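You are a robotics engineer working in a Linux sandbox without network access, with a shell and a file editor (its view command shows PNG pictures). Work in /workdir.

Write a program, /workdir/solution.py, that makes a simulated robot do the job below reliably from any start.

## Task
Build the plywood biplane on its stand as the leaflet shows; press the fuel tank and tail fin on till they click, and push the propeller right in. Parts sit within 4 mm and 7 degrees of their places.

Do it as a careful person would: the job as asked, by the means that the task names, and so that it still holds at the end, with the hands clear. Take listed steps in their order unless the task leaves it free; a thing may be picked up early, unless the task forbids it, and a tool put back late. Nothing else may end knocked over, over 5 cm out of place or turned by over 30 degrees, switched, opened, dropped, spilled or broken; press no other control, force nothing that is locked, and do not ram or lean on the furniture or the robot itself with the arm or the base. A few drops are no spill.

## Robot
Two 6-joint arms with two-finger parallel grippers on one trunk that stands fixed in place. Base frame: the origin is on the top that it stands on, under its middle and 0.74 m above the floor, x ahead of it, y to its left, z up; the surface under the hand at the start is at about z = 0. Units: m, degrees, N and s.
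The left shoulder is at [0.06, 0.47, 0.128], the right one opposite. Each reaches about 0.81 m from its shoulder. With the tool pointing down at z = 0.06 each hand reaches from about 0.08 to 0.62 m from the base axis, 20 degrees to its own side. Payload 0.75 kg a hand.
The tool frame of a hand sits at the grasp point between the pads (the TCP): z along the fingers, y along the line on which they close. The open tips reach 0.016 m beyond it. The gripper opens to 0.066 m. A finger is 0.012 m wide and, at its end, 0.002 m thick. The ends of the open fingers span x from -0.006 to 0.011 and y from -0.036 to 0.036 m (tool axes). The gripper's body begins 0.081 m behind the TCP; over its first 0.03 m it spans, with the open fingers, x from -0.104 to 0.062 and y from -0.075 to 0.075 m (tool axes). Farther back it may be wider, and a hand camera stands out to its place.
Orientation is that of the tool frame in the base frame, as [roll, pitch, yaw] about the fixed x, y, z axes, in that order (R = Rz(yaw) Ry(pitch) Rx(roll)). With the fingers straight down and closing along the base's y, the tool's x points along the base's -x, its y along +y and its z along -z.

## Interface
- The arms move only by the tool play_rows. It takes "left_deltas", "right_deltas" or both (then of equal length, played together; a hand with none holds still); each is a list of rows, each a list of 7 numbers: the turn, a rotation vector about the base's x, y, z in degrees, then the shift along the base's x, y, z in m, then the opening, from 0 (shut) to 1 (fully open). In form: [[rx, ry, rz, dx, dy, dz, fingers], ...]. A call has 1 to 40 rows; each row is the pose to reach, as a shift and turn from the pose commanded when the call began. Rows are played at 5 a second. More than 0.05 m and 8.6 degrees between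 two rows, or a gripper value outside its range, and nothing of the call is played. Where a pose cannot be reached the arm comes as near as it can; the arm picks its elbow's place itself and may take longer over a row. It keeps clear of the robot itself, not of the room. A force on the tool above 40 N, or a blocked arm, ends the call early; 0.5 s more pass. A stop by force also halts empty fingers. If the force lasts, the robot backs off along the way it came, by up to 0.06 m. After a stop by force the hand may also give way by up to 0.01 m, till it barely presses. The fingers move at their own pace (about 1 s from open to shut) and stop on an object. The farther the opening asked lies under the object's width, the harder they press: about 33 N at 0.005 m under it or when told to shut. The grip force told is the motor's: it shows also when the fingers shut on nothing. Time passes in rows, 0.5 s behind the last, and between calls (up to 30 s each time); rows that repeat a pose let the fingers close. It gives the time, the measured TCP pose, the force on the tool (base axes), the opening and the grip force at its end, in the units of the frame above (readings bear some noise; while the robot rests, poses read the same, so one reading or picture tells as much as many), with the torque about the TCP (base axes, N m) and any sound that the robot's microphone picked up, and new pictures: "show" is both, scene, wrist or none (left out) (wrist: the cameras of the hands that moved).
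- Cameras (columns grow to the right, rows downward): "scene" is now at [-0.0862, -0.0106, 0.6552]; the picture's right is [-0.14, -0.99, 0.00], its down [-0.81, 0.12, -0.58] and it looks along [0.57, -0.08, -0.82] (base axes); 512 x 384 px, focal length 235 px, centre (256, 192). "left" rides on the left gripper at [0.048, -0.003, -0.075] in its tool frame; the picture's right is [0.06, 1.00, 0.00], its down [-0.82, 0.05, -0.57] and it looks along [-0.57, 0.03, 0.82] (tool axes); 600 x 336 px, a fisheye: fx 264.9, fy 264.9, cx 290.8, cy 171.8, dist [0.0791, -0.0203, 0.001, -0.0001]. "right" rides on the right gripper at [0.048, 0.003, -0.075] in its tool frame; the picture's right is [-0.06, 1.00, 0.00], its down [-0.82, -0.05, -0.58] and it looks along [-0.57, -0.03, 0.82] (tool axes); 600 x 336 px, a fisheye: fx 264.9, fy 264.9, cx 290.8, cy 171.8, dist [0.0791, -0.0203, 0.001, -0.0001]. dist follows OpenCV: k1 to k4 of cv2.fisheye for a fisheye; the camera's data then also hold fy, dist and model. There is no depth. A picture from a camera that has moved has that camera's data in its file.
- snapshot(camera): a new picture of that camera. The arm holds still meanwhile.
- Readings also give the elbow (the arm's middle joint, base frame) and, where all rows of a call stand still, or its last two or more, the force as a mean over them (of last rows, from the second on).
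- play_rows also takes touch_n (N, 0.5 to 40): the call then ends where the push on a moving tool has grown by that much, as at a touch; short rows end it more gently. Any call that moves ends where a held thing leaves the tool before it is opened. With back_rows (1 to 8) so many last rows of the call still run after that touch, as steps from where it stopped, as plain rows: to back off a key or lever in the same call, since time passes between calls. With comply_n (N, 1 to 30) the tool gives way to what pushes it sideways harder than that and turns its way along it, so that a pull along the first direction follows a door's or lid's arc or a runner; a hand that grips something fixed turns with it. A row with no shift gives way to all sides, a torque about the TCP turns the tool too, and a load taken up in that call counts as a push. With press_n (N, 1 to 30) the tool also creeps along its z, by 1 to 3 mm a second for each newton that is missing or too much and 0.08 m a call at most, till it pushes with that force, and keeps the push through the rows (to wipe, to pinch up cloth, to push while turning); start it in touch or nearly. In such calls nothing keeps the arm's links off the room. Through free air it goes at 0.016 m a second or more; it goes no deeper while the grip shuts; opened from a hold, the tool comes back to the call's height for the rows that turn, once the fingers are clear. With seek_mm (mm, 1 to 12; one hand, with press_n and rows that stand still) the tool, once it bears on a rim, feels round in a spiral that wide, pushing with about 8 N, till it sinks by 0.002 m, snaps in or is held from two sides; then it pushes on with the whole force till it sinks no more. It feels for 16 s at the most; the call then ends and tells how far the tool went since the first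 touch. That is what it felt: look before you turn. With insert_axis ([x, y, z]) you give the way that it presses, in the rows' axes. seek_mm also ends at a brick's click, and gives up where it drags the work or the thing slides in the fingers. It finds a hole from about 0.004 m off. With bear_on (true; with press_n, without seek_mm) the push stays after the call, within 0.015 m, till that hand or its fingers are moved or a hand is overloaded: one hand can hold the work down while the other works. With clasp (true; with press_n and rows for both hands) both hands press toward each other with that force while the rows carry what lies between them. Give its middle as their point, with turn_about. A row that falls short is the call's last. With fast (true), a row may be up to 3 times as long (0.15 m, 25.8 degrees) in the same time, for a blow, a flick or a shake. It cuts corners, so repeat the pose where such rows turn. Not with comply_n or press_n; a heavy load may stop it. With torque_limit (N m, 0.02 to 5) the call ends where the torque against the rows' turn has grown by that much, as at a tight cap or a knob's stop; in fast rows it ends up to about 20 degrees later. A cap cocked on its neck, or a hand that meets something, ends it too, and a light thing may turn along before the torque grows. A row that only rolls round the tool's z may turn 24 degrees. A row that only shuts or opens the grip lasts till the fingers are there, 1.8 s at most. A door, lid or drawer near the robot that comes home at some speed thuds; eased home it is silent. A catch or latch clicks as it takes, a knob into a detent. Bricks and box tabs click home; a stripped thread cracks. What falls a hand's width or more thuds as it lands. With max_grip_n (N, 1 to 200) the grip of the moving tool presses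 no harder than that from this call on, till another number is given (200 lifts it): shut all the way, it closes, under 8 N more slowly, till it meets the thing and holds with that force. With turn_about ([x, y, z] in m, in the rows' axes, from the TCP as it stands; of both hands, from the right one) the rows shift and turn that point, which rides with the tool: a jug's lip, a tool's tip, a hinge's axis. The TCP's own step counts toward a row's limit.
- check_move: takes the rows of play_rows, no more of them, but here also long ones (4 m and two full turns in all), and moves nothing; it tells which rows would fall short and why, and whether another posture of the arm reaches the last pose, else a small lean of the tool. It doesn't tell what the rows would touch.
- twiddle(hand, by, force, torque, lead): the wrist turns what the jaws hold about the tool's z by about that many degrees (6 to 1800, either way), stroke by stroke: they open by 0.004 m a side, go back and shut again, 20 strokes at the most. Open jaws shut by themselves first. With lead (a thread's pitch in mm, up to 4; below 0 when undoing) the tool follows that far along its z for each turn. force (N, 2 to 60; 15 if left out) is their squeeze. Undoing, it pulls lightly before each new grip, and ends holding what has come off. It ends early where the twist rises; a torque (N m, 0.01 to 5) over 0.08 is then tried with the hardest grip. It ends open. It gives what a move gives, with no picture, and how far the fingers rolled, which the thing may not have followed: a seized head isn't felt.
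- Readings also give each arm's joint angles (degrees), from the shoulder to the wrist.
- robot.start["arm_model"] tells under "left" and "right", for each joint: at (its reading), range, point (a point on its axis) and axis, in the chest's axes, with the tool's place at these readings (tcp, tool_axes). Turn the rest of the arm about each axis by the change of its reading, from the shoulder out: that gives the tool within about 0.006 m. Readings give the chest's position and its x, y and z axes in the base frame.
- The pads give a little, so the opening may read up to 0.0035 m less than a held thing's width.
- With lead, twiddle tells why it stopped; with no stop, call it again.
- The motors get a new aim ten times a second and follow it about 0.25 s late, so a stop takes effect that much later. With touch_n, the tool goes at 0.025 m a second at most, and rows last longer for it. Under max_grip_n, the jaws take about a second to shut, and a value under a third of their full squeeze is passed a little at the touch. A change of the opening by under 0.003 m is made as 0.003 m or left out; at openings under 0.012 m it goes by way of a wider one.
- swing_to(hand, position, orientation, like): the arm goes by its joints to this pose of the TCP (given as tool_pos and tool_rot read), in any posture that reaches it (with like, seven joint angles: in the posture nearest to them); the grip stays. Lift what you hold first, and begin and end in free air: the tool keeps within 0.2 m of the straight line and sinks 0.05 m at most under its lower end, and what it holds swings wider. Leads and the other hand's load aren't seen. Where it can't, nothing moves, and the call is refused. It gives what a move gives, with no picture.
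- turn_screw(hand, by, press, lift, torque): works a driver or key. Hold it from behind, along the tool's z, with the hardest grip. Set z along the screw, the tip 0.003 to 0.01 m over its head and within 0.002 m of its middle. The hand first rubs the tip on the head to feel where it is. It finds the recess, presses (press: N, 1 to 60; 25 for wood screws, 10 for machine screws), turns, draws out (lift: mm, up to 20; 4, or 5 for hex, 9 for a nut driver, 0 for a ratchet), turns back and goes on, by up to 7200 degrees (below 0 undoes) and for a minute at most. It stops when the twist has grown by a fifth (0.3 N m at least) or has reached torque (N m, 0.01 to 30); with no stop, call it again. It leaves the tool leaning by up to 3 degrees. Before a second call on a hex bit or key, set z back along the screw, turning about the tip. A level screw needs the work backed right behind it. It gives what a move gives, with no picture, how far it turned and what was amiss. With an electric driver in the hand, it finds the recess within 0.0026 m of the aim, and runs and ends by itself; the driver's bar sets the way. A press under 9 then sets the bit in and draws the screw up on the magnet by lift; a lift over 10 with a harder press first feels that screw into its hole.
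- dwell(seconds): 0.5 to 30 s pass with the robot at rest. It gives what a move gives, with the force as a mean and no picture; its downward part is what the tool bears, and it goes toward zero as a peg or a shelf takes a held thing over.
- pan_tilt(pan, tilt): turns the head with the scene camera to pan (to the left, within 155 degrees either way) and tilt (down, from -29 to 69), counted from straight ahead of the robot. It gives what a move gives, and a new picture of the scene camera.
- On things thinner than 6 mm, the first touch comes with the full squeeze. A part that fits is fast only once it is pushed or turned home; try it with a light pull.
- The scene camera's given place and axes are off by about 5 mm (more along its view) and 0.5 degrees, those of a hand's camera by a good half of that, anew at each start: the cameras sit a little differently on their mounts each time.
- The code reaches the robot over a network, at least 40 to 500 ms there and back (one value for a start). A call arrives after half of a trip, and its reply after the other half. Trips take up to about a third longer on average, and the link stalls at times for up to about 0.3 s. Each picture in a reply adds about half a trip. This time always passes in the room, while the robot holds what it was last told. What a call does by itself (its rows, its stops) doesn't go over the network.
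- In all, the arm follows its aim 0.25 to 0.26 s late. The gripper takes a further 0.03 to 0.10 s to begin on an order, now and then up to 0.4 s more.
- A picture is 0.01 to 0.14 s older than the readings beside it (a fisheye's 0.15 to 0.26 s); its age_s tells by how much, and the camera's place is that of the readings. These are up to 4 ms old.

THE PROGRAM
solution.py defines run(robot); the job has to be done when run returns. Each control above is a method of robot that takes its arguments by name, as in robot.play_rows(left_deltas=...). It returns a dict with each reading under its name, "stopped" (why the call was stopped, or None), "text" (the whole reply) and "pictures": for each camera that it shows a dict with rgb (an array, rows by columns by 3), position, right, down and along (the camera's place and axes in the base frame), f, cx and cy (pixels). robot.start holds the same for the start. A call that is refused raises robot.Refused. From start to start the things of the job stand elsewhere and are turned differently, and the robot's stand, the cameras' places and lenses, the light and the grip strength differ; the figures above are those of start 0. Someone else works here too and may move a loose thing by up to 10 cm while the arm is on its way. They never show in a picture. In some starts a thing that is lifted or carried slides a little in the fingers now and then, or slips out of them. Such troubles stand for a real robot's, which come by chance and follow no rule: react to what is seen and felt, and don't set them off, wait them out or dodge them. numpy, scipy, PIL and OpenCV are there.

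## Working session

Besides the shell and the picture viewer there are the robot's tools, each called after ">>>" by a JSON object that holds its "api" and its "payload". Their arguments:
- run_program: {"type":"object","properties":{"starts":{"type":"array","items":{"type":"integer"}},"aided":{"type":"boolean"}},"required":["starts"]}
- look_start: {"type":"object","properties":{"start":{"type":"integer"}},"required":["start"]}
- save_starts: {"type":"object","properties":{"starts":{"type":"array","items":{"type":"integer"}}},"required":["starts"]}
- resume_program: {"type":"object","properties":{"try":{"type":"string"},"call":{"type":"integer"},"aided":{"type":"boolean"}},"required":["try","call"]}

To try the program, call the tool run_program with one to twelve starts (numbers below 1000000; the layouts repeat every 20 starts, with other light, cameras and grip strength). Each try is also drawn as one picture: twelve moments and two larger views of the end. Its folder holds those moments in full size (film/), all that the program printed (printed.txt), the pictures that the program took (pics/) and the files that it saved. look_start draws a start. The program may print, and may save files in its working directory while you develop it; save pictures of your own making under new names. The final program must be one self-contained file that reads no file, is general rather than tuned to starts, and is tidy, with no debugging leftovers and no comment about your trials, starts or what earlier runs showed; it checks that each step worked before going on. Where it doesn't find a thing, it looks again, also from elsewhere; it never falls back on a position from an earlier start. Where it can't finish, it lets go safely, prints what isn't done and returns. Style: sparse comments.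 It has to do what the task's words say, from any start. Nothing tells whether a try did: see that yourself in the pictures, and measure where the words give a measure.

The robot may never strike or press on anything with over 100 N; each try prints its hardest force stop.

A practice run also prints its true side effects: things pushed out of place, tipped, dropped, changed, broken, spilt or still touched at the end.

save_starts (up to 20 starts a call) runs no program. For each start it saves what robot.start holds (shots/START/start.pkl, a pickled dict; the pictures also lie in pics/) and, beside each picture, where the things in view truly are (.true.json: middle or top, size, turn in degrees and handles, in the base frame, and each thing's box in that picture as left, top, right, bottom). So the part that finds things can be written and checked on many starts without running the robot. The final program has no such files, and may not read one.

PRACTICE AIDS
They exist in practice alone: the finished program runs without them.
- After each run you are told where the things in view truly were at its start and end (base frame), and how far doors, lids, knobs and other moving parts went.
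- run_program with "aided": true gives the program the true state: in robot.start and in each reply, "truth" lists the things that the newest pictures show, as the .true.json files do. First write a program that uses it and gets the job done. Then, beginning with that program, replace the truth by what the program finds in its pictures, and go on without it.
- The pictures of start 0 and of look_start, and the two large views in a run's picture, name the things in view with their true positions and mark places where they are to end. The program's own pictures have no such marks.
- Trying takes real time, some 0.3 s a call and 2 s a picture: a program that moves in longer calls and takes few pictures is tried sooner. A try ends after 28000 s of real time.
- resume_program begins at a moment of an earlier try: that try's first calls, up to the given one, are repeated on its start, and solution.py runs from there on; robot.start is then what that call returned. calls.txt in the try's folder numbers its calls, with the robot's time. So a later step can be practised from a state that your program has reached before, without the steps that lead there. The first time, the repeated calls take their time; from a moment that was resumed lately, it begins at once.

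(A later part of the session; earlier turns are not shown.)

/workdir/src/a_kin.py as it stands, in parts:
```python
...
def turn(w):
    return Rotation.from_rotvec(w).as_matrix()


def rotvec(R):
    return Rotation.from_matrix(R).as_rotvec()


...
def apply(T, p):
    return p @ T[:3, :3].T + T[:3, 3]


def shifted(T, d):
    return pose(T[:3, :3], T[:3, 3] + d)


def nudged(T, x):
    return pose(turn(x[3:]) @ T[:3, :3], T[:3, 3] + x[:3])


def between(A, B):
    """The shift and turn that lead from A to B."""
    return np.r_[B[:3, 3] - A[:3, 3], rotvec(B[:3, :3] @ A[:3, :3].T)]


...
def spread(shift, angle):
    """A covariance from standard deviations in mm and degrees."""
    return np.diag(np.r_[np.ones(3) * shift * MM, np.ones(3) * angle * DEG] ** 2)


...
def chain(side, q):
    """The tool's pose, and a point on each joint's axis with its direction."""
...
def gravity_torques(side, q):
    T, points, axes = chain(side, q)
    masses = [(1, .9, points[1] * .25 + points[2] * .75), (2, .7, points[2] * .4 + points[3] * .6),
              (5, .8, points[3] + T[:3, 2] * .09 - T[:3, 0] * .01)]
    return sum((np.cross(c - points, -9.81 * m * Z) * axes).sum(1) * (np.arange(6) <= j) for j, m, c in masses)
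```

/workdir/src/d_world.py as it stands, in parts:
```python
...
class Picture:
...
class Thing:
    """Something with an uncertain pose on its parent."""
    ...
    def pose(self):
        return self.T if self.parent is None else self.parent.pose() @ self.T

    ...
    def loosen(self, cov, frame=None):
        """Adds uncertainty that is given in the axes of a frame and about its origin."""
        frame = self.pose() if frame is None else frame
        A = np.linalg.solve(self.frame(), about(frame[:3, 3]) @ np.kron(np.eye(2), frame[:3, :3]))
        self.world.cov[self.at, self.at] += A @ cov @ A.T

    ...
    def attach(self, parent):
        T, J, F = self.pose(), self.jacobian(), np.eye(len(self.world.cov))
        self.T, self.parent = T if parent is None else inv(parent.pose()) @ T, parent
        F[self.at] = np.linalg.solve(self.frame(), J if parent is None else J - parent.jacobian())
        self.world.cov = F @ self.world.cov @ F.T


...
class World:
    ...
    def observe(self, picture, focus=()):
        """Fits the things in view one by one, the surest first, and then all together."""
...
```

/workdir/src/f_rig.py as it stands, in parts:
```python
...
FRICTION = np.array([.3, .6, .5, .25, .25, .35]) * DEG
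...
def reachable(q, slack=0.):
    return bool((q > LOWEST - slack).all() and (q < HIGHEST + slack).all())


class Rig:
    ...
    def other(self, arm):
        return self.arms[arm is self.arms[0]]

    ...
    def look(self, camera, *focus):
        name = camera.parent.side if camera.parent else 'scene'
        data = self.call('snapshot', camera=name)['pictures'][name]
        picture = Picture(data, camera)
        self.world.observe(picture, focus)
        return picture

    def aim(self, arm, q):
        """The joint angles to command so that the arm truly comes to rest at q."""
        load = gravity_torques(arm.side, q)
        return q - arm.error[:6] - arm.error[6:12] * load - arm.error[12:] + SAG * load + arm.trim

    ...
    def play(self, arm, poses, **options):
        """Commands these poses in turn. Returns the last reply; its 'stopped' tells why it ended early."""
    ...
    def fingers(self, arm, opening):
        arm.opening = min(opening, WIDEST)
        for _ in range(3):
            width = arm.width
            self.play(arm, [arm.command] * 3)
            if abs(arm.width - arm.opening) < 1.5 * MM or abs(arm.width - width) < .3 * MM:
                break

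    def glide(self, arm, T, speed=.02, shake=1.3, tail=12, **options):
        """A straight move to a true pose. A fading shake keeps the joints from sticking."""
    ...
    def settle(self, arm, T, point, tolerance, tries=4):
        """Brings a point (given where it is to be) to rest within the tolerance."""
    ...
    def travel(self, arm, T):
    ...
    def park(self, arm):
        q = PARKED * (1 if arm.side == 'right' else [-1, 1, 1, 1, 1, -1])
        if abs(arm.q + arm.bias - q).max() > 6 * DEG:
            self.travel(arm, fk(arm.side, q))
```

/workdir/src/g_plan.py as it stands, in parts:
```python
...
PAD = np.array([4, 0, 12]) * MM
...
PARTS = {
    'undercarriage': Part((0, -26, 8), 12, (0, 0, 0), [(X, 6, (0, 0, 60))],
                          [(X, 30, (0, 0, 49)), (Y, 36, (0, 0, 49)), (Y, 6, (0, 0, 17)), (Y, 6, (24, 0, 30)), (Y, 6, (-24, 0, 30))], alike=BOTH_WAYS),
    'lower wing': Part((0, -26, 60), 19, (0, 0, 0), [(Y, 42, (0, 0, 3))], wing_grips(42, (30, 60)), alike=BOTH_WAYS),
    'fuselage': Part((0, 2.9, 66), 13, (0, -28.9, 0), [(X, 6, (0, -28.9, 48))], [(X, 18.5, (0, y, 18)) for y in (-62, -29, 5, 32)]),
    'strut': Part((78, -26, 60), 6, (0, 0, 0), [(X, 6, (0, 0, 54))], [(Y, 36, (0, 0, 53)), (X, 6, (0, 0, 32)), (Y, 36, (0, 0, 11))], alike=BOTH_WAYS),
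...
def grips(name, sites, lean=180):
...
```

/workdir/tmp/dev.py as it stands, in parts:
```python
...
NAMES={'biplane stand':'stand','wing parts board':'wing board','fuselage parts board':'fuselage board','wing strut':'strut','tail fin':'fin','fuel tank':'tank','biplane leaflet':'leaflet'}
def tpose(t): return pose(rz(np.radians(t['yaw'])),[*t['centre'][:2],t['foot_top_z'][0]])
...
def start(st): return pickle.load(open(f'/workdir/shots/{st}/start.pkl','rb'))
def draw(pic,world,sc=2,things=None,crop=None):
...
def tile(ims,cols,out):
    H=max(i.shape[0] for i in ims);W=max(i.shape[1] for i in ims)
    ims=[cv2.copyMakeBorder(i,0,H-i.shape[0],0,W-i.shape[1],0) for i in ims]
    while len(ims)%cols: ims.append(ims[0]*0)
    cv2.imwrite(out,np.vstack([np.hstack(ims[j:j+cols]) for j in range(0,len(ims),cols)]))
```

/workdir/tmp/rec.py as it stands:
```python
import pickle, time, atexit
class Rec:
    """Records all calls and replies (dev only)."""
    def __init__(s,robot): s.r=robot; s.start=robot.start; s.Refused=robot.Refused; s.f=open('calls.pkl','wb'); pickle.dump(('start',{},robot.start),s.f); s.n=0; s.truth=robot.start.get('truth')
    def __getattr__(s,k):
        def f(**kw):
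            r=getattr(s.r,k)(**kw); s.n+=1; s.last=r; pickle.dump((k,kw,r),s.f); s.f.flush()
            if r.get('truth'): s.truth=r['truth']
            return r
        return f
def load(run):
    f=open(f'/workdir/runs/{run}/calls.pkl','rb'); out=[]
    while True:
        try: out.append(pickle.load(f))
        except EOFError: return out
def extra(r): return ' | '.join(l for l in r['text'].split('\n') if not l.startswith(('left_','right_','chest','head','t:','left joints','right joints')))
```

View /workdir/start0/pics/000_scene.png

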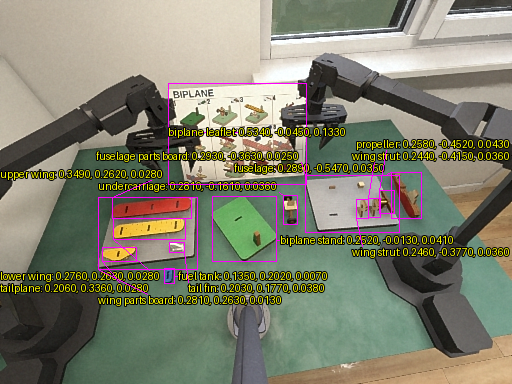

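```bash
cd /workdir && for r in 007_start0 008_start0 009_start0; do echo "=== $r"; tail -n 28 runs/$r/solution.py | cut -c1-220; head -c 3500 runs/$r/printed.txt; ls runs/$r; done
```

```text
=== 007_start0
import sys, pickle; sys.path.insert(0,'/workdir/lib')
from ex import *
def run(robot):
    e=Ex(robot); S=np.array(e.truth['biplane stand'][0]['centre'])
    e.joint('left',pose(DOWN,[.25,.35,.22])); e.joint('right',pose(DOWN,[.25,-.35,.22]))
    e.joint('left',e.view([.28,.25,0],180,0,.22))
    for g in(1,.66,.33,.09,0,1):
        e.grip['left']=g; e.play('left',[e.C['left']]*7,'wrist')
    R0=rx(np.radians(45))@rz(np.pi/2)@DOWN; P=np.array([.2,.05,.15])
    e.joint('right',pose(R0,P))
    e.joint('left',e.view(P-R0[:,2]*.05,90,30,.18))
    for a in(0,45,90,165,-90):
        e.joint('right',pose(R0@rz(np.radians(a)),P)); r=robot.snapshot(camera='left'); r2=dict(e.last); r2['pictures']=r['pictures']; e.log.append(r2)
    e.joint('right',pose(R0,P)); e.joint('left',pose(DOWN,[.25,.35,.22]))
    r=robot.snapshot(camera='scene'); e.log.append(r)
    e.save()
    out=[]; rng=np.random.default_rng(0); h='right'
    band=np.radians([.3,.6,.5,.15,.15,.35]); mean=np.radians([0,-.8,-.55,0,0,0])
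    T0=pose(rx(np.radians(15))@rz(np.pi/2)@DOWN,[S[0],S[1]-.03,.16]); q0=ik(h,T0)
    e.joint(h,T0); r=robot.swing_to(hand=h,position=list(T0[:3,3]),orientation=list(Rot.from_matrix(T0[:3,:3]).as_euler('xyz',degrees=True))); e.note(r); e.C[h]=T0
    for amp,per,n in((0,1,10),(1.5,1,20),(2.5,1,20),(1.5,2,32),(2.,2,20),(4,1,30)):
        res=[]
        for k in range(5):
            e.line(h,fk(h,q0+mean+np.radians(rng.choice([-2.5,2.5],6))))
            Ts=[fk(h,q0+mean)]*3+[fk(h,q0+mean+amp*band*(1-i/n)*(-1)**(i//per)) for i in range(n)]+[fk(h,q0+mean)]
            r=e.play(h,Ts); q=ik(h,read_T(r,h),q0); res.append(np.r_[np.degrees(q-q0),(read_T(r,h)-T0)[:3,3]*1e3])
        print(amp,per,n,np.mean(res,0).round(2),'sd',np.std(res,0).round(2))
    print(r['text'])
Traceback (most recent call last):
  File "solution.py", line 26, in run
    r=e.play(h,Ts); q=ik(h,read_T(r,h),q0); res.append(np.r_[np.degrees(q-q0),(read_T(r,h)-T0)[:3,3]*1e3])
  File "/workdir/lib/ex.py", line 25, in play
    r=s.r.play_rows(**{h+'_deltas':rows},show=show if not Ts else 'none',**kw); s.note(r); s.C[h]=part[-1]
Refused: row 1 steps farther than a row can; nothing moved
calls.txt
film
film.png
log.pkl
pics
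printed.txt
solution.py
=== 008_start0
import sys, pickle; sys.path.insert(0,'/workdir/lib')
from ex import *
def run(robot):
    e=Ex(robot); S=np.array(e.truth['biplane stand'][0]['centre'])
    e.joint('left',pose(DOWN,[.25,.35,.22]))
    out=[]; rng=np.random.default_rng(0); h='right'
    band=np.radians([.3,.6,.5,.15,.15,.35]); mean=np.radians([0,-.8,-.55,0,0,0])
    T0=pose(rx(np.radians(15))@rz(np.pi/2)@DOWN,[S[0],S[1]-.03,.16]); q0=ik(h,T0)
    e.joint(h,T0); r=robot.swing_to(hand=h,position=list(T0[:3,3]),orientation=list(Rot.from_matrix(T0[:3,:3]).as_euler('xyz',degrees=True))); e.note(r); e.C[h]=T0
    for amp,per,n in((0,1,10),(1.5,1,20),(2.5,1,20),(1.5,2,32),(2.,2,20),(2.5,2,36)):
        res=[]
        for k in range(5):
            e.line(h,fk(h,q0+mean+np.radians(rng.choice([-1.7,1.7],6))))
            Ts=[fk(h,q0+mean)]*3+[fk(h,q0+mean+amp*band*(1-i/n)*(-1)**(i//per)) for i in range(n)]+[fk(h,q0+mean)]
            r=e.play(h,Ts); q=ik(h,read_T(r,h),q0); res.append(np.r_[np.degrees(q-q0),(read_T(r,h)-T0)[:3,3]*1e3])
        print(amp,per,n,np.mean(res,0).round(2),'sd',np.std(res,0).round(2))
    for j in range(6):
        row=[]
        for d in list(np.arange(0,1.21,.1))+list(np.arange(1.1,-1.21,-.1))+[0]:
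            c=q0+mean; c[j]+=np.radians(d); r=e.play(h,[fk(h,c)]); row.append(np.degrees(ik(h,read_T(r,h),q0)-q0)[j])
        print(j,' '.join('%d'%round(100*x) for x in row))
    print(r['text'])
0 1 10 [ 0.24  0.6  -0.01 -0.18  0.24  0.25 -1.52  0.1  -5.12] sd [0.22 0.39 0.3  0.18 0.21 0.29 1.91 1.66 4.69]
1.5 1 20 [-0.01  0.21  0.   -0.04 -0.01 -0.09  0.2   0.04 -1.76] sd [0.06 0.22 0.16 0.13 0.13 0.13 0.51 0.96 1.59]
2.5 1 20 [ 0.01  0.11  0.2  -0.12  0.02  0.06 -0.14 -0.9  -2.1 ] sd [0.13 0.14 0.11 0.06 0.17 0.07 1.12 0.8  0.98]
1.5 2 32 [-0.03  0.22 -0.05 -0.09  0.17  0.07  0.32 -0.42 -1.68] sd [0.06 0.04 0.05 0.15 0.21 0.05 0.48 0.57 0.35]
2.0 2 20 [ 0.02  0.21 -0.01 -0.09  0.07  0.07  0.1  -0.16 -1.74] sd [0.09 0.11 0.07 0.06 0.1  0.06 0.7  0.55 0.85]
2.5 2 36 [-0.09  0.16  0.09 -0.07  0.2  -0.03  0.42 -1.26 -1.98] sd [0.1  0.07 0.11 0.12 0.05 0.11 0.82 0.48 1.12]
0 1 0 2 10 17 17 31 51 53 53 66 70 83 85 86 90 89 89 89 78 62 49 31 18 18 3 2 5 -3 -8 -20 -38 -50 -62 -76 -80 -80 -15
1 8 6 2 5 5 4 10 34 34 35 37 47 74 73 76 79 81 80 80 79 74 76 76 73 68 62 60 62 61 58 20 20 17 -9 -11 -15 -18 -23
2 1 16 37 28 46 53 64 65 67 61 95 91 137 143 143 132 128 118 124 116 96 85 63 66 62 64 49 16 0 -13 -22 -50 -77 -77 -90 -82 -108 -82
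3 -33 -38 -44 -33 -38 38 20 43 43 41 42 78 81 92 92 83 77 77 77 11 11 12 12 12 12 -45 -56 -62 -61 -61 -51 -51 -104 -104 -101 -100 -100 -22
4 28 31 36 39 35 24 56 49 88 107 98 91 91 88 88 88 88 72 72 75 75 14 14 14 11 14 14 15 -29 -35 -32 -43 -27 -24 -102 -103 -103 -45
5 -14 -16 -5 -3 2 14 13 14 18 31 31 31 69 81 84 84 84 81 54 52 48 46 46 19 19 19 -24 -24 -25 -24 -66 -66 -77 -78 -78 -87 -92 -63
t: 396.6
left_tool_pos: [0.2492, 0.351, 0.226]
left_tool_rot: [-179.5, 0.1, -179.9]
left_contact_force: [-0.4, -0.7, -0.8]
left_torque: [-0.01, -0.01, 0.0]
left_width: 0.066
left_finger_force: 0.1
left_joint angles: [31.9, -25.9, 0.0, 115.5, 0.4, 90.1, 31.9]
left_elbow: [-0.006, 0.5107, 0.4239]
right_tool_pos: [0.253, -0.0427, 0.1606]
right_tool_rot: [-179.8, 15.0, -89.4]
right_contact_force: [0.1, -0.2, 0.5]
right_torque: [-0.08, 0.12, 0.11]
right_width: 0.066
right_finger_force: 0.1
right_joint angles: [62.8, 13.3, 0.0, 86.9, 7.4, 66.6, -29.9]
right_elbow: [0.1182, -0.357, 0.406]
right joints allow a turn about the tool's z of: [200.0, -140.0]
chest position: [-0.0002, 0.0002, 0.128]
chest axes: [[1.0, 0.0, 0.0], [0.0, 1.0, 0.0], [0.0, 0.0, 1.0]]
head pan, tilt: [-8.1, 54.7]
calls.txt
film
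film.png
pics
printed.txt
solution.py
=== 009_start0
def run(robot):
    robot=Rec(robot); rig=Rig(robot); w=rig.world; T={}
    for t in robot.truth:
        n=NAMES.get(t['name'],t['name']); T[n]=Thing(w,n,tpose(t)@pose(rz(np.pi*0)),spread(np.array([2,2,.2]),np.array([.2,.2,1])))
    T['leaflet'].marks=lambda c:[]
    for a in rig.arms: w.observe(Picture(robot.start['pictures'][a.side],a.camera))
    L,R=rig.arms; rig.park(L); a=R; uc=T['undercarriage']; part=PARTS['undercarriage']; S=T['stand']
    best=min(((abs(g.T[0,2])+abs(g.T[2,0]+.26)+.1*abs(ik('right',uc.pose()@g.T)[5])+.1*abs(ik('right',S.pose()@part.place@s@g.T)[5]),i,g,s) for i,g in enumerate(grips('undercarriage',part.seat,45)) for s in part.alike
        if reachable(ik('right',uc.pose()@g.T)) and reachable(ik('right',shifted(S.pose()@part.place@s@g.T,Z*.04)))),key=lambda c:c[0])
    _,_,g,s=best; print(g.T)
    back=lambda d:uc.pose()@g.T@pose(p=[0,0,-d])
    rig.travel(a,back(.06)); rig.look(a.camera,uc); rig.fingers(a,.026); rig.glide(a,back(.025)); rig.look(a.camera,uc)
    rig.settle(a,back(0),apply(back(0),PAD),.001); rig.look(a.camera,uc); print('miss',between(a.pose(),back(0))*1e3)
    rig.fingers(a,0); print('width',a.width)
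    uc.attach(a); a.held=uc; uc.loosen(spread(1.5,3)); rig.glide(a,shifted(a.pose(),Z*.04),tail=0)
    goal=lambda h:shifted(S.pose()@part.place@s,Z*(h+part.depth))
    tool=lambda h:goal(h)@inv(uc.T)
    rig.travel(a,tool(.03)); pic=rig.look(a.camera,uc,S); d=between(g.T,inv(uc.T)); print('in hand',d[:3]*1e3,d[3:]/DEG,uc.fit.support); ims=[draw(pic,w,1.5)]
    def rel(): d=between(pose(),inv(goal(0))@uc.pose()); return np.r_[d[:3]*1e3,d[3:]/DEG]
    for k in range(8):
        rig.settle(a,tool(.005),goal(.005)[:3,3],.0005,tries=1); r0=rel(); pic=rig.look(a.camera,uc,S); print('hover',r0,rel())
    ims.append(draw(pic,w,1.5))
    for k in range(2):
        rig.settle(a,tool(.003),goal(.003)[:3,3],.0005); rig.look(a.camera,uc,S); print('start',rel(),a.force)
        r=rig.play(a,[a.command]*5,press_n=10,seek_mm=3,insert_axis=[0,0,-1]); print(r['t'],extra(r),rel(),a.force); pic=rig.look(a.camera,uc,S); print(rel()); ims.append(draw(pic,w,1.5))
        rig.play(a,[a.command]*2); print('rest',rel(),a.force)
        r=rig.play(a,[shifted(a.command,Z*.004*k) for k in range(7)]); print('up',rel(),between(a.tool,a.command)*1e3); rig.anchor(a)
    tile(ims,2,'o.png')
[[ 0.    1.    0.    0.  ]
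 [ 0.97  0.   -0.26 -0.  ]
 [-0.26  0.   -0.97  0.07]
 [ 0.    0.    0.    1.  ]]
miss [-0.43 -0.48 -1.51 -1.09  3.97 -0.97]
width 0.0048
in hand [ 0.01 -0.2   1.45] [ 0.1  -0.18  0.11] 0.8988598492185051
hover [ 0.89 -0.98  6.24 -0.18 -0.1  -0.17] [ 0.7  -1.16  6.18 -0.15 -0.15 -0.09]
hover [-0.83  1.43  4.33  0.23 -0.02 -0.12] [-0.98  1.53  4.29  0.25 -0.02 -0.13]
hover [-0.47  0.06  4.68  0.03  0.15 -0.09] [-0.38 -0.04  4.8   0.02  0.12 -0.06]
hover [-0.86  0.25  5.21  0.12  0.13  0.04] [-0.77  0.34  5.22  0.18  0.07  0.06]
hover [ 0.96 -1.28  4.49 -0.21 -0.16  0.3 ] [ 0.73 -1.32  4.28 -0.19 -0.15  0.28]
hover [-0.45 -0.37  5.31  0.1  -0.02 -0.14] [-0.35 -0.17  5.16  0.16 -0.06 -0.11]
hover [ 0.33  1.32  3.98  0.15  0.04 -0.04] [ 0.5   1.18  4.27  0.12 -0.   -0.06]
hover [-0.43  0.59  3.36  0.    0.18  0.18] [-0.6   0.33  3.46 -0.04  0.21  0.28]
start [-1.33  0.52  3.35  0.    0.24 -0.05] [-1.1 -0.4 -1.4]
117.1 the right tool went since the first touch: [-0.0007, 0.0012, -0.0019] | the left upper arm leant on something, up to 22 N [ 4.7  -4.09 -2.1  -2.16 -0.78 -0.78] [-0.9 -7.3 12.4]
[ 4.42 -4.26 -1.9  -2.15 -0.81 -0.86]
rest [ 4.82 -4.52 -1.9  -2.24 -0.91 -0.83] [-1.5 -7.4 11.6]
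up [ 6.16  5.05  3.2  -0.11  0.01 -0.71] [  8.69  -0.11  38.52  29.93 -11.51  10.31]
start [ 1.52 -1.01  2.74 -0.09 -0.19  0.12] [ 0.9  5.2 -0.4]
155.7 the right tool went since the first touch: [-0.0003, 0.0002, -0.0018] | the left upper arm leant on something, up to 21 N [ 3.2  -4.05 -4.26 -2.15 -0.69 -0.53] [ -1.1 -10.8  11.7]
[ 3.12 -4.26 -3.93 -2.19 -0.72 -0.28]
rest [ 3.16 -4.39 -3.93 -2.19 -0.72 -0.29] [ -1.  -10.3  12.2]
up [ 7.24  9.35 -0.02 -0.01  0.14 -0.01] [ 13.51   0.86  41.45  30.47 -11.91   6.09]
calls.pkl
calls.txt
film
film.png
o.png
pics
printed.txt
solution.py
```

```bash
cd /workdir && cat > tmp/j1.py <<'E'
import sys; sys.path[:0]=['/workdir/src','/workdir/tmp']
from dev import *; from rec import *
C=load('010_start0')
print(len(C)); print(C[30][2]['text'])
for i in range(120,150):
    k,kw,r=C[i]
    if k=='play_rows': print(i,len(kw['right_deltas']),r['t'],np.array(r['right_tool_pos'])*1e3,r['right_contact_force'],r['right_joint angles'],extra(r)[:100])
E
python3 tmp/j1.py; ls -la --time-style=full-iso runs/010_start0 runs/009_start0
```

```text
197
t: 77.1
left_tool_pos: [0.3428, 0.3188, 0.2368]
left_tool_rot: [178.9, 1.0, 177.3]
left_contact_force: [1.1, -0.2, -0.5]
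left_torque: [0.0, 0.02, 0.04]
left_width: 0.066
left_finger_force: 0.1
left_joint angles: [29.0, -7.6, 0.0, 97.0, -1.4, 90.3, 26.3]
left_elbow: [0.0769, 0.4609, 0.433]
right_tool_pos: [0.2731, 0.0011, 0.1072]
right_tool_rot: [-179.3, 15.7, -146.9]
right_contact_force: [-2.1, -3.4, -0.6]
right_torque: [0.04, 0.04, 0.01]
right_width: 0.0048
right_finger_force: 33.2
right_joint angles: [69.4, 25.5, 0.0, 78.6, -10.9, 64.0, 40.1]
right_elbow: [0.124, -0.2991, 0.3728]
right joints allow a turn about the tool's z of: [130.0, -210.0]
chest position: [-0.0002, 0.0002, 0.128]
chest axes: [[1.0, 0.0, 0.0], [0.0, 1.0, 0.0], [0.0, 0.0, 1.0]]
head pan, tilt: [-8.1, 54.7]
120 18 433.3 [272.5   2.5 101. ] [2.3, 6.3, -0.3] [68.2, 28.4, 0.0, 74.4, -6.7, 68.7, 37.5] 
121 17 437.3 [273.9   0.2 104.1] [-0.9, -1.0, -1.1] [68.1, 28.0, 0.0, 74.5, -7.0, 69.1, 37.2] 
123 34 444.9 [274.6   0.6  99.1] [0.5, -1.9, -0.5] [67.6, 29.1, 0.0, 73.4, -5.8, 70.2, 36.3] 
124 16 448.7 [275.9   1.1  95.6] [-2.3, -7.3, -1.3] [67.5, 29.3, 0.0, 73.8, -6.0, 69.3, 36.4] 
126 3 450.2 [275.   -1.3  96.4] [0.0, 0.2, -5.0] [67.6, 29.3, 0.0, 73.6, -6.3, 70.3, 36.4] 
127 19 454.5 [274.9   0.1 105.3] [-0.4, -2.3, -0.7] [67.8, 28.5, 0.0, 73.3, -6.6, 70.4, 36.6] 
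128 17 458.5 [274.7   1.7 103.8] [-0.2, -0.2, -2.3] [67.8, 28.7, 0.0, 73.2, -6.4, 70.1, 36.7] 
130 34 466.1 [274.9   1.4 101.6] [1.1, 3.7, 1.4] [67.8, 28.7, 0.0, 73.7, -6.4, 69.5, 36.7] 
131 2 467.1 [274.3  -0.2 106.7] [-3.6, -7.7, -3.5] [67.8, 28.7, 0.0, 72.6, -6.3, 71.5, 36.6] 
132 17 471.1 [275.5   1.4 104.1] [3.8, 8.5, -0.2] [67.7, 29.0, 0.0, 72.7, -6.4, 70.8, 36.6] 
133 17 475.1 [276.    0.4 106.5] [-1.4, -5.3, -3.5] [67.7, 28.8, 0.0, 72.5, -6.4, 71.2, 36.5] 
135 34 482.6 [275.9   0.7 100.3] [1.3, 2.3, 0.6] [67.7, 28.8, 0.0, 73.8, -6.4, 69.5, 36.5] 
136 2 483.6 [274.1  -2.4 101.2] [-2.4, -2.9, -4.0] [67.7, 28.8, 0.0, 73.5, -6.3, 70.9, 36.5] 
137 18 487.8 [275.2   0.8 105.3] [1.8, 6.0, 0.6] [67.6, 28.7, 0.0, 72.9, -6.1, 70.7, 36.1] 
139 34 495.4 [275.9   1.1 103.1] [1.4, 3.9, 2.1] [67.6, 28.7, 0.0, 73.3, -6.2, 70.0, 36.5] 
140 1 496.2 [274.8  -1.9 102.7] [-0.8, -1.9, -2.2] [67.6, 28.7, 0.0, 73.3, -6.2, 70.9, 36.5] 
141 17 500.2 [275.7  -0.4 106.9] [-0.2, -0.5, -1.1] [67.5, 28.7, 0.0, 72.5, -6.0, 71.5, 36.5] 
142 17 504.2 [274.9   0.8 106.7] [-0.1, 2.6, -0.5] [67.7, 28.7, 0.0, 72.6, -6.0, 71.1, 36.4] 
144 34 511.8 [275.2   0.6 100.7] [0.4, 2.0, -0.1] [67.6, 28.7, 0.0, 73.9, -6.0, 69.5, 36.3] 
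145 2 512.8 [274.4  -2.2 102.3] [-2.6, -6.3, -4.1] [67.6, 28.7, 0.0, 73.4, -6.0, 71.0, 36.7] 
146 17 516.8 [276.    1.7 106.4] [2.6, 8.8, 1.6] [67.6, 28.8, 0.0, 72.5, -6.1, 70.9, 36.6] 
147 17 520.7 [275.    0.7 104. ] [2.3, 7.4, -0.1] [67.6, 28.8, 0.0, 72.9, -5.9, 70.7, 36.5] 
149 34 528.3 [275.3   0.7 102.3] [1.8, 4.2, 1.7] [67.6, 28.8, 0.0, 73.3, -5.9, 70.1, 36.0] 
runs/009_start0:
total 14516
drwxr-xr-x  4 agent agent     4096 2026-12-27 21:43:30.760938943 +0000 .
drwxr-xr-x 12 agent agent     4096 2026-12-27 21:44:47.116941734 +0000 ..
-rw-r--r--  1 agent agent 11704408 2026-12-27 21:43:14.219538443 +0000 calls.pkl
-rw-r--r--  1 agent agent     1063 1970-01-01 00:00:00.000000000 +0000 calls.txt
drwxr-xr-x  2 agent agent     4096 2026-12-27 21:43:30.748938943 +0000 film
-rw-r--r--  1 agent agent  1265979 1970-01-01 00:00:00.000000000 +0000 film.png
-rw-r--r--  1 agent agent  1858590 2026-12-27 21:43:14.276938341 +0000 o.png
drwxr-xr-x  2 agent agent     4096 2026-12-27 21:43:09.530125392 +0000 pics
-rw-r--r--  1 agent agent     1748 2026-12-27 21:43:13.338994885 +0000 printed.txt
-rw-r--r--  1 agent agent     2456 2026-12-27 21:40:41.667586626 +0000 solution.py

runs/010_start0:
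total 21032
drwxr-xr-x  4 agent agent     4096 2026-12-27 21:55:34.496965395 +0000 .
drwxr-xr-x 12 agent agent     4096 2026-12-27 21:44:47.116941734 +0000 ..
-rw-r--r--  1 agent agent 20235502 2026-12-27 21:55:12.455232473 +0000 calls.pkl
-rw-r--r--  1 agent agent     4133 1970-01-01 00:00:00.000000000 +0000 calls.txt
drwxr-xr-x  2 agent agent     4096 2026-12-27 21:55:34.436965393 +0000 film
-rw-r--r--  1 agent agent  1261919 1970-01-01 00:00:00.000000000 +0000 film.png
drwxr-xr-x  2 agent agent     4096 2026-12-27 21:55:04.207915094 +0000 pics
-rw-r--r--  1 agent agent     1964 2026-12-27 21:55:11.328964549 +0000 printed.txt
-rw-r--r--  1 agent agent     2956 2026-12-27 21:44:47.120895145 +0000 solution.py
```

```bash
cd /workdir && export OMP_NUM_THREADS=1 && cat > tmp/j2.py <<'E'
import sys; sys.path[:0]=['/workdir/src','/workdir/tmp']
from dev import *; from rec import *
rd=lambda r,h: pose(Rotation.from_euler('xyz',r[h+'_tool_rot'],degrees=True).as_matrix(),r[h+'_tool_pos'])
for run in('009_start0','010_start0'):
    C=load(run); cmd=None; D=[]
    for k,kw,r in C:
        if k=='swing_to' and kw['hand']=='right': cmd=pose(Rotation.from_euler('xyz',kw['orientation'],degrees=True).as_matrix(),kw['position'])
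        elif k=='play_rows' and 'right_deltas' in kw and cmd is not None:
            d=np.array(kw['right_deltas'][-1]); cmd=nudged(cmd,np.r_[d[3:6],d[:3]*DEG])
            if r['stopped'] or 'press_n' in kw: cmd=None; continue
            T=rd(r,'right'); q=ik('right',T); _,P,A=chain('right',q)
            J=np.c_[np.cross(A,T[:3,3]-P),A]
            D.append((ik('right',cmd)-q,J@np.r_[r['right_contact_force'],r['right_torque']],gravity_torques('right',q),np.cross(A,T[:3,3]-P)@r['right_contact_force']))
    e,tau,g,tf=map(np.array,zip(*D)); print(run,len(e))
    for j in range(6):
        M=np.c_[e[:,j],np.ones(len(e)),g[:,j]]; c=np.linalg.lstsq(M,tau[:,j],rcond=None)[0]
        print(j,c,'res',np.std(M@c-tau[:,j]).round(3),'sd tau',tau[:,j].std().round(3),'sd e',(e[:,j].std()/DEG).round(2),'mean',(e[:,j].mean()/DEG).round(2), 'g',g[:,j].mean().round(2), 'inv slope',1/np.polyfit(tau[:,j],e[:,j],1)[0])
E
python3 tmp/j2.py
```

```text
009_start0 27
0 [-25.26   0.14   0.  ] res 0.257 sd tau 0.258 sd e 0.07 mean -0.0 g 0.0 inv slope -1774.275219272571
1 [-154.66    0.26   -0.42] res 0.501 sd tau 0.796 sd e 0.32 mean -0.96 g 6.61 inv slope -246.87401159262376
2 [-123.84    8.81   -2.83] res 1.001 sd tau 1.204 sd e 0.2 mean -0.5 g 3.56 inv slope -882.4364367724611
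3 [-14.62   0.03  -0.33] res 0.126 sd tau 0.134 sd e 0.13 mean -0.04 g 0.05 inv slope -554.4760576545054
4 [-167.96    5.41  -29.5 ] res 0.462 sd tau 0.658 sd e 0.15 mean -0.08 g 0.2 inv slope -371.0356811753125
5 [ -6.72  -0.04 -20.92] res 0.032 sd tau 0.041 sd e 0.15 mean 0.04 g -0.0 inv slope -37.01740229686555
010_start0 164
0 [-27.58  -0.03   0.  ] res 0.29 sd tau 0.299 sd e 0.15 mean -0.02 g 0.0 inv slope -503.87872983457476
1 [-112.7    -1.18   -0.06] res 0.873 sd tau 1.084 sd e 0.33 mean -1.17 g 7.59 inv slope -317.1083011527535
2 [-156.44    0.84   -0.68] res 1.216 sd tau 1.588 sd e 0.38 mean -0.79 g 3.67 inv slope -375.7490163684406
3 [-12.71   0.05  -0.01] res 0.152 sd tau 0.156 sd e 0.15 mean -0.04 g 0.13 inv slope -290.5407636320137
4 [-19.15   0.8   -3.94] res 0.831 sd tau 0.838 sd e 0.24 mean 0.05 g 0.18 inv slope -2615.0727293141576
5 [ -7.02  -0.01 -14.96] res 0.05 sd tau 0.055 sd e 0.19 mean -0.08 g -0.0 inv slope -43.32686551710446
```

```bash
cd /workdir && cat > solution.py <<'E'
import sys,os; sys.path[:0]=['/workdir/src','/workdir/tmp']
from dev import *
from g_plan import *
from rec import *
import itertools
K=np.array([43,170,170,40,30,11.])
V=int(os.getcwd().split('start')[-1])//20
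TX,TY,FZ,FL,DI=[(8,8,3,2,'sub'),(12,6,2,1.2,'sub'),(8,8,3,2,'none'),(10,6,2,1,'wig'),(10,6,3,2,'wig'),(10,6,1.5,.6,'sub')][V]
def run(robot):
    robot=Rec(robot); rig=Rig(robot); w=rig.world; T={}; rig.wall=.53
    for t in robot.truth:
        n=NAMES.get(t['name'],t['name']); T[n]=Thing(w,n,tpose(t),spread(np.array([2,2,.2]),np.array([.2,.2,1])))
    T['leaflet'].marks=lambda c:[]
    for a in rig.arms: w.observe(Picture(robot.start['pictures'][a.side],a.camera))
    L,R=rig.arms; S=T['stand']; S.doubt=lambda:(spread(np.array([2,2,.01]),np.array([.02,.02,1])),S.pose())
    print(TX,TY,FZ,FL,DI)
    def job(a,name,half,male,trials):
        uc=T[name]; part=PARTS[name]; rig.park(rig.other(a)); sd=a.side
        best=min(((abs(g.T[2,2]+1)*30+.1*abs(ik(sd,uc.pose()@g.T)[5])+.1*abs(ik(sd,S.pose()@part.place@s@g.T)[5]),i,g,s) for i,g in enumerate(grips(name,part.seat,45)) for s in part.alike
            if reachable(ik(sd,uc.pose()@g.T)) and reachable(ik(sd,shifted(S.pose()@part.place@s@g.T,Z*.04)))),key=lambda c:c[0])
        _,_,g,s=best; print(name,g.T[:3,2])
        back=lambda d:uc.pose()@g.T@pose(p=[0,0,-d])
        rig.travel(a,back(.06)); rig.look(a.camera,uc); rig.fingers(a,g.width+.016); rig.glide(a,back(.025),tail=4); rig.look(a.camera,uc)
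        rig.settle(a,back(0),apply(back(0),PAD),.0015,tries=2); a.trim*=0
        rig.fingers(a,0)
        uc.doubt=lambda:(spread(1.5,3),a.pose()@pose(p=PAD))
        uc.attach(a); a.held=uc; uc.loosen(spread(1.5,3)); rig.glide(a,shifted(a.pose(),Z*.04),tail=0)
        G=lambda:shifted(S.pose()@part.place@s,Z*part.depth)
        rig.travel(a,shifted(G(),Z*.02)@inv(uc.T)); pic=rig.look(a.camera,uc,S); ims=[draw(pic,w,1.)]
        for trial in range(trials):
            sg=np.array([(1,1),(-1,-1),(1,-1),(-1,1)][trial%4]); c=part.mouth+np.r_[sg*half*MM,0]; to=np.r_[sg,0]*(1 if male else -1)
            tilt=np.array([-sg[1]*(TX if male else TY),sg[0]*(TY if male else TX),0])*DEG
            def place(h,m,f): return G()@pose(p=c+Z*h-to*m)@pose(turn(tilt*f))@pose(p=-c)
            def rel():
                M=inv(G())@uc.pose(); return np.r_[(apply(M,c)-c)*1e3*(to+Z),rotvec(M[:3,:3])/DEG].round(1)
            def go(A,B,n,tail=2):
                P=[]
                for k in range(n+tail):
                    h,m,f,fl,fz=np.array(A)+(np.array(B)-A)*min(1,(k+1)/n)
                    P0=place(h*MM,m*MM,f); pt=apply(P0,c); q=ik(sd,P0@inv(uc.T)); _,pp,ax=chain(sd,q); J=np.cross(ax,pt-pp)
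                    qc=rig.aim(a,q)+J@(G()[:3,:3]@(to*fl-Z*fz))/K; on=(-1)**(k//2)*(k<n+tail-1)
                    if DI=='sub':
                        p=min((np.array((1,)+p) for p in itertools.product((1,-1),repeat=5)),key=lambda p:norm((p*FRICTION)@J))
                        qc=qc+p*FRICTION*1.1*on
                    if DI=='wig':
                        p=min((np.array((1,)+p) for p in itertools.product((1,-1),repeat=5)),key=lambda p:norm((p*FRICTION)@J))
                        dq=p*.5*DEG*np.array([.5,.5,.5,1,1,2]); dq-=np.linalg.pinv(J.T)@(J.T@dq)
                        qc=qc+(dq+np.sign(dq)*FRICTION)*on
                    P.append(fk(sd,qc))
                rig.play(a,P); return rel()
            rig.glide(a,place(.006,.002,1)@inv(uc.T),tail=0); rig.look(a.camera,uc,S); s0=S.pose(); h0=uc.T
            r=[go((5,2.2,1,0,0),(-.4,2.2,1,0,FZ),10),go((-.4,2.2,1,0,FZ),(-1,0,1,FL,FZ),10),go((-1,0,1,FL,FZ),(-3,0,0,FL*.6,FZ),14),go((-3,0,0,FL*.6,FZ),(-8,0,0,0,FZ),10)]
            pic=rig.look(a.camera,uc,S); e=rel(); ims.append(draw(pic,w,1.))
            print('IN ' if e[2]<-3 else 'out',r[0][:3],r[1][:3],r[2][:3],e,'slip %.1f %.1f'%(norm(between(h0,uc.T)[3:])/DEG,norm(between(s0,S.pose())[:3])*1e3))
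            if e[2]<-3 and trial>=trials-2: break
            go((-8,0,0,0,0),(8,0,0,0,0),10)
        tile(ims,3,name+'.png')
        go((-8,0,0,0,FZ),(-part.depth*1e3,0,0,0,FZ),10); go((-part.depth*1e3,0,0,0,FZ),(-part.depth*1e3,0,0,0,0),4)
        rig.fingers(a,g.width+.012); a.held=None; uc.attach(S); uc.doubt=None; uc.loosen(spread(1,1)); rig.glide(a,a.pose()@pose(p=[0,0,-.04]),tail=0); rig.look(a.camera,uc,S)
        d=between(part.place@s,uc.T); print('final',d[:3]*1e3,d[3:]/DEG)
    job(R,'undercarriage',np.array([12,3]),True,6)
    job(L,'lower wing',np.array([3,9.3]),False,6)
E
```

```text
(no output)
```

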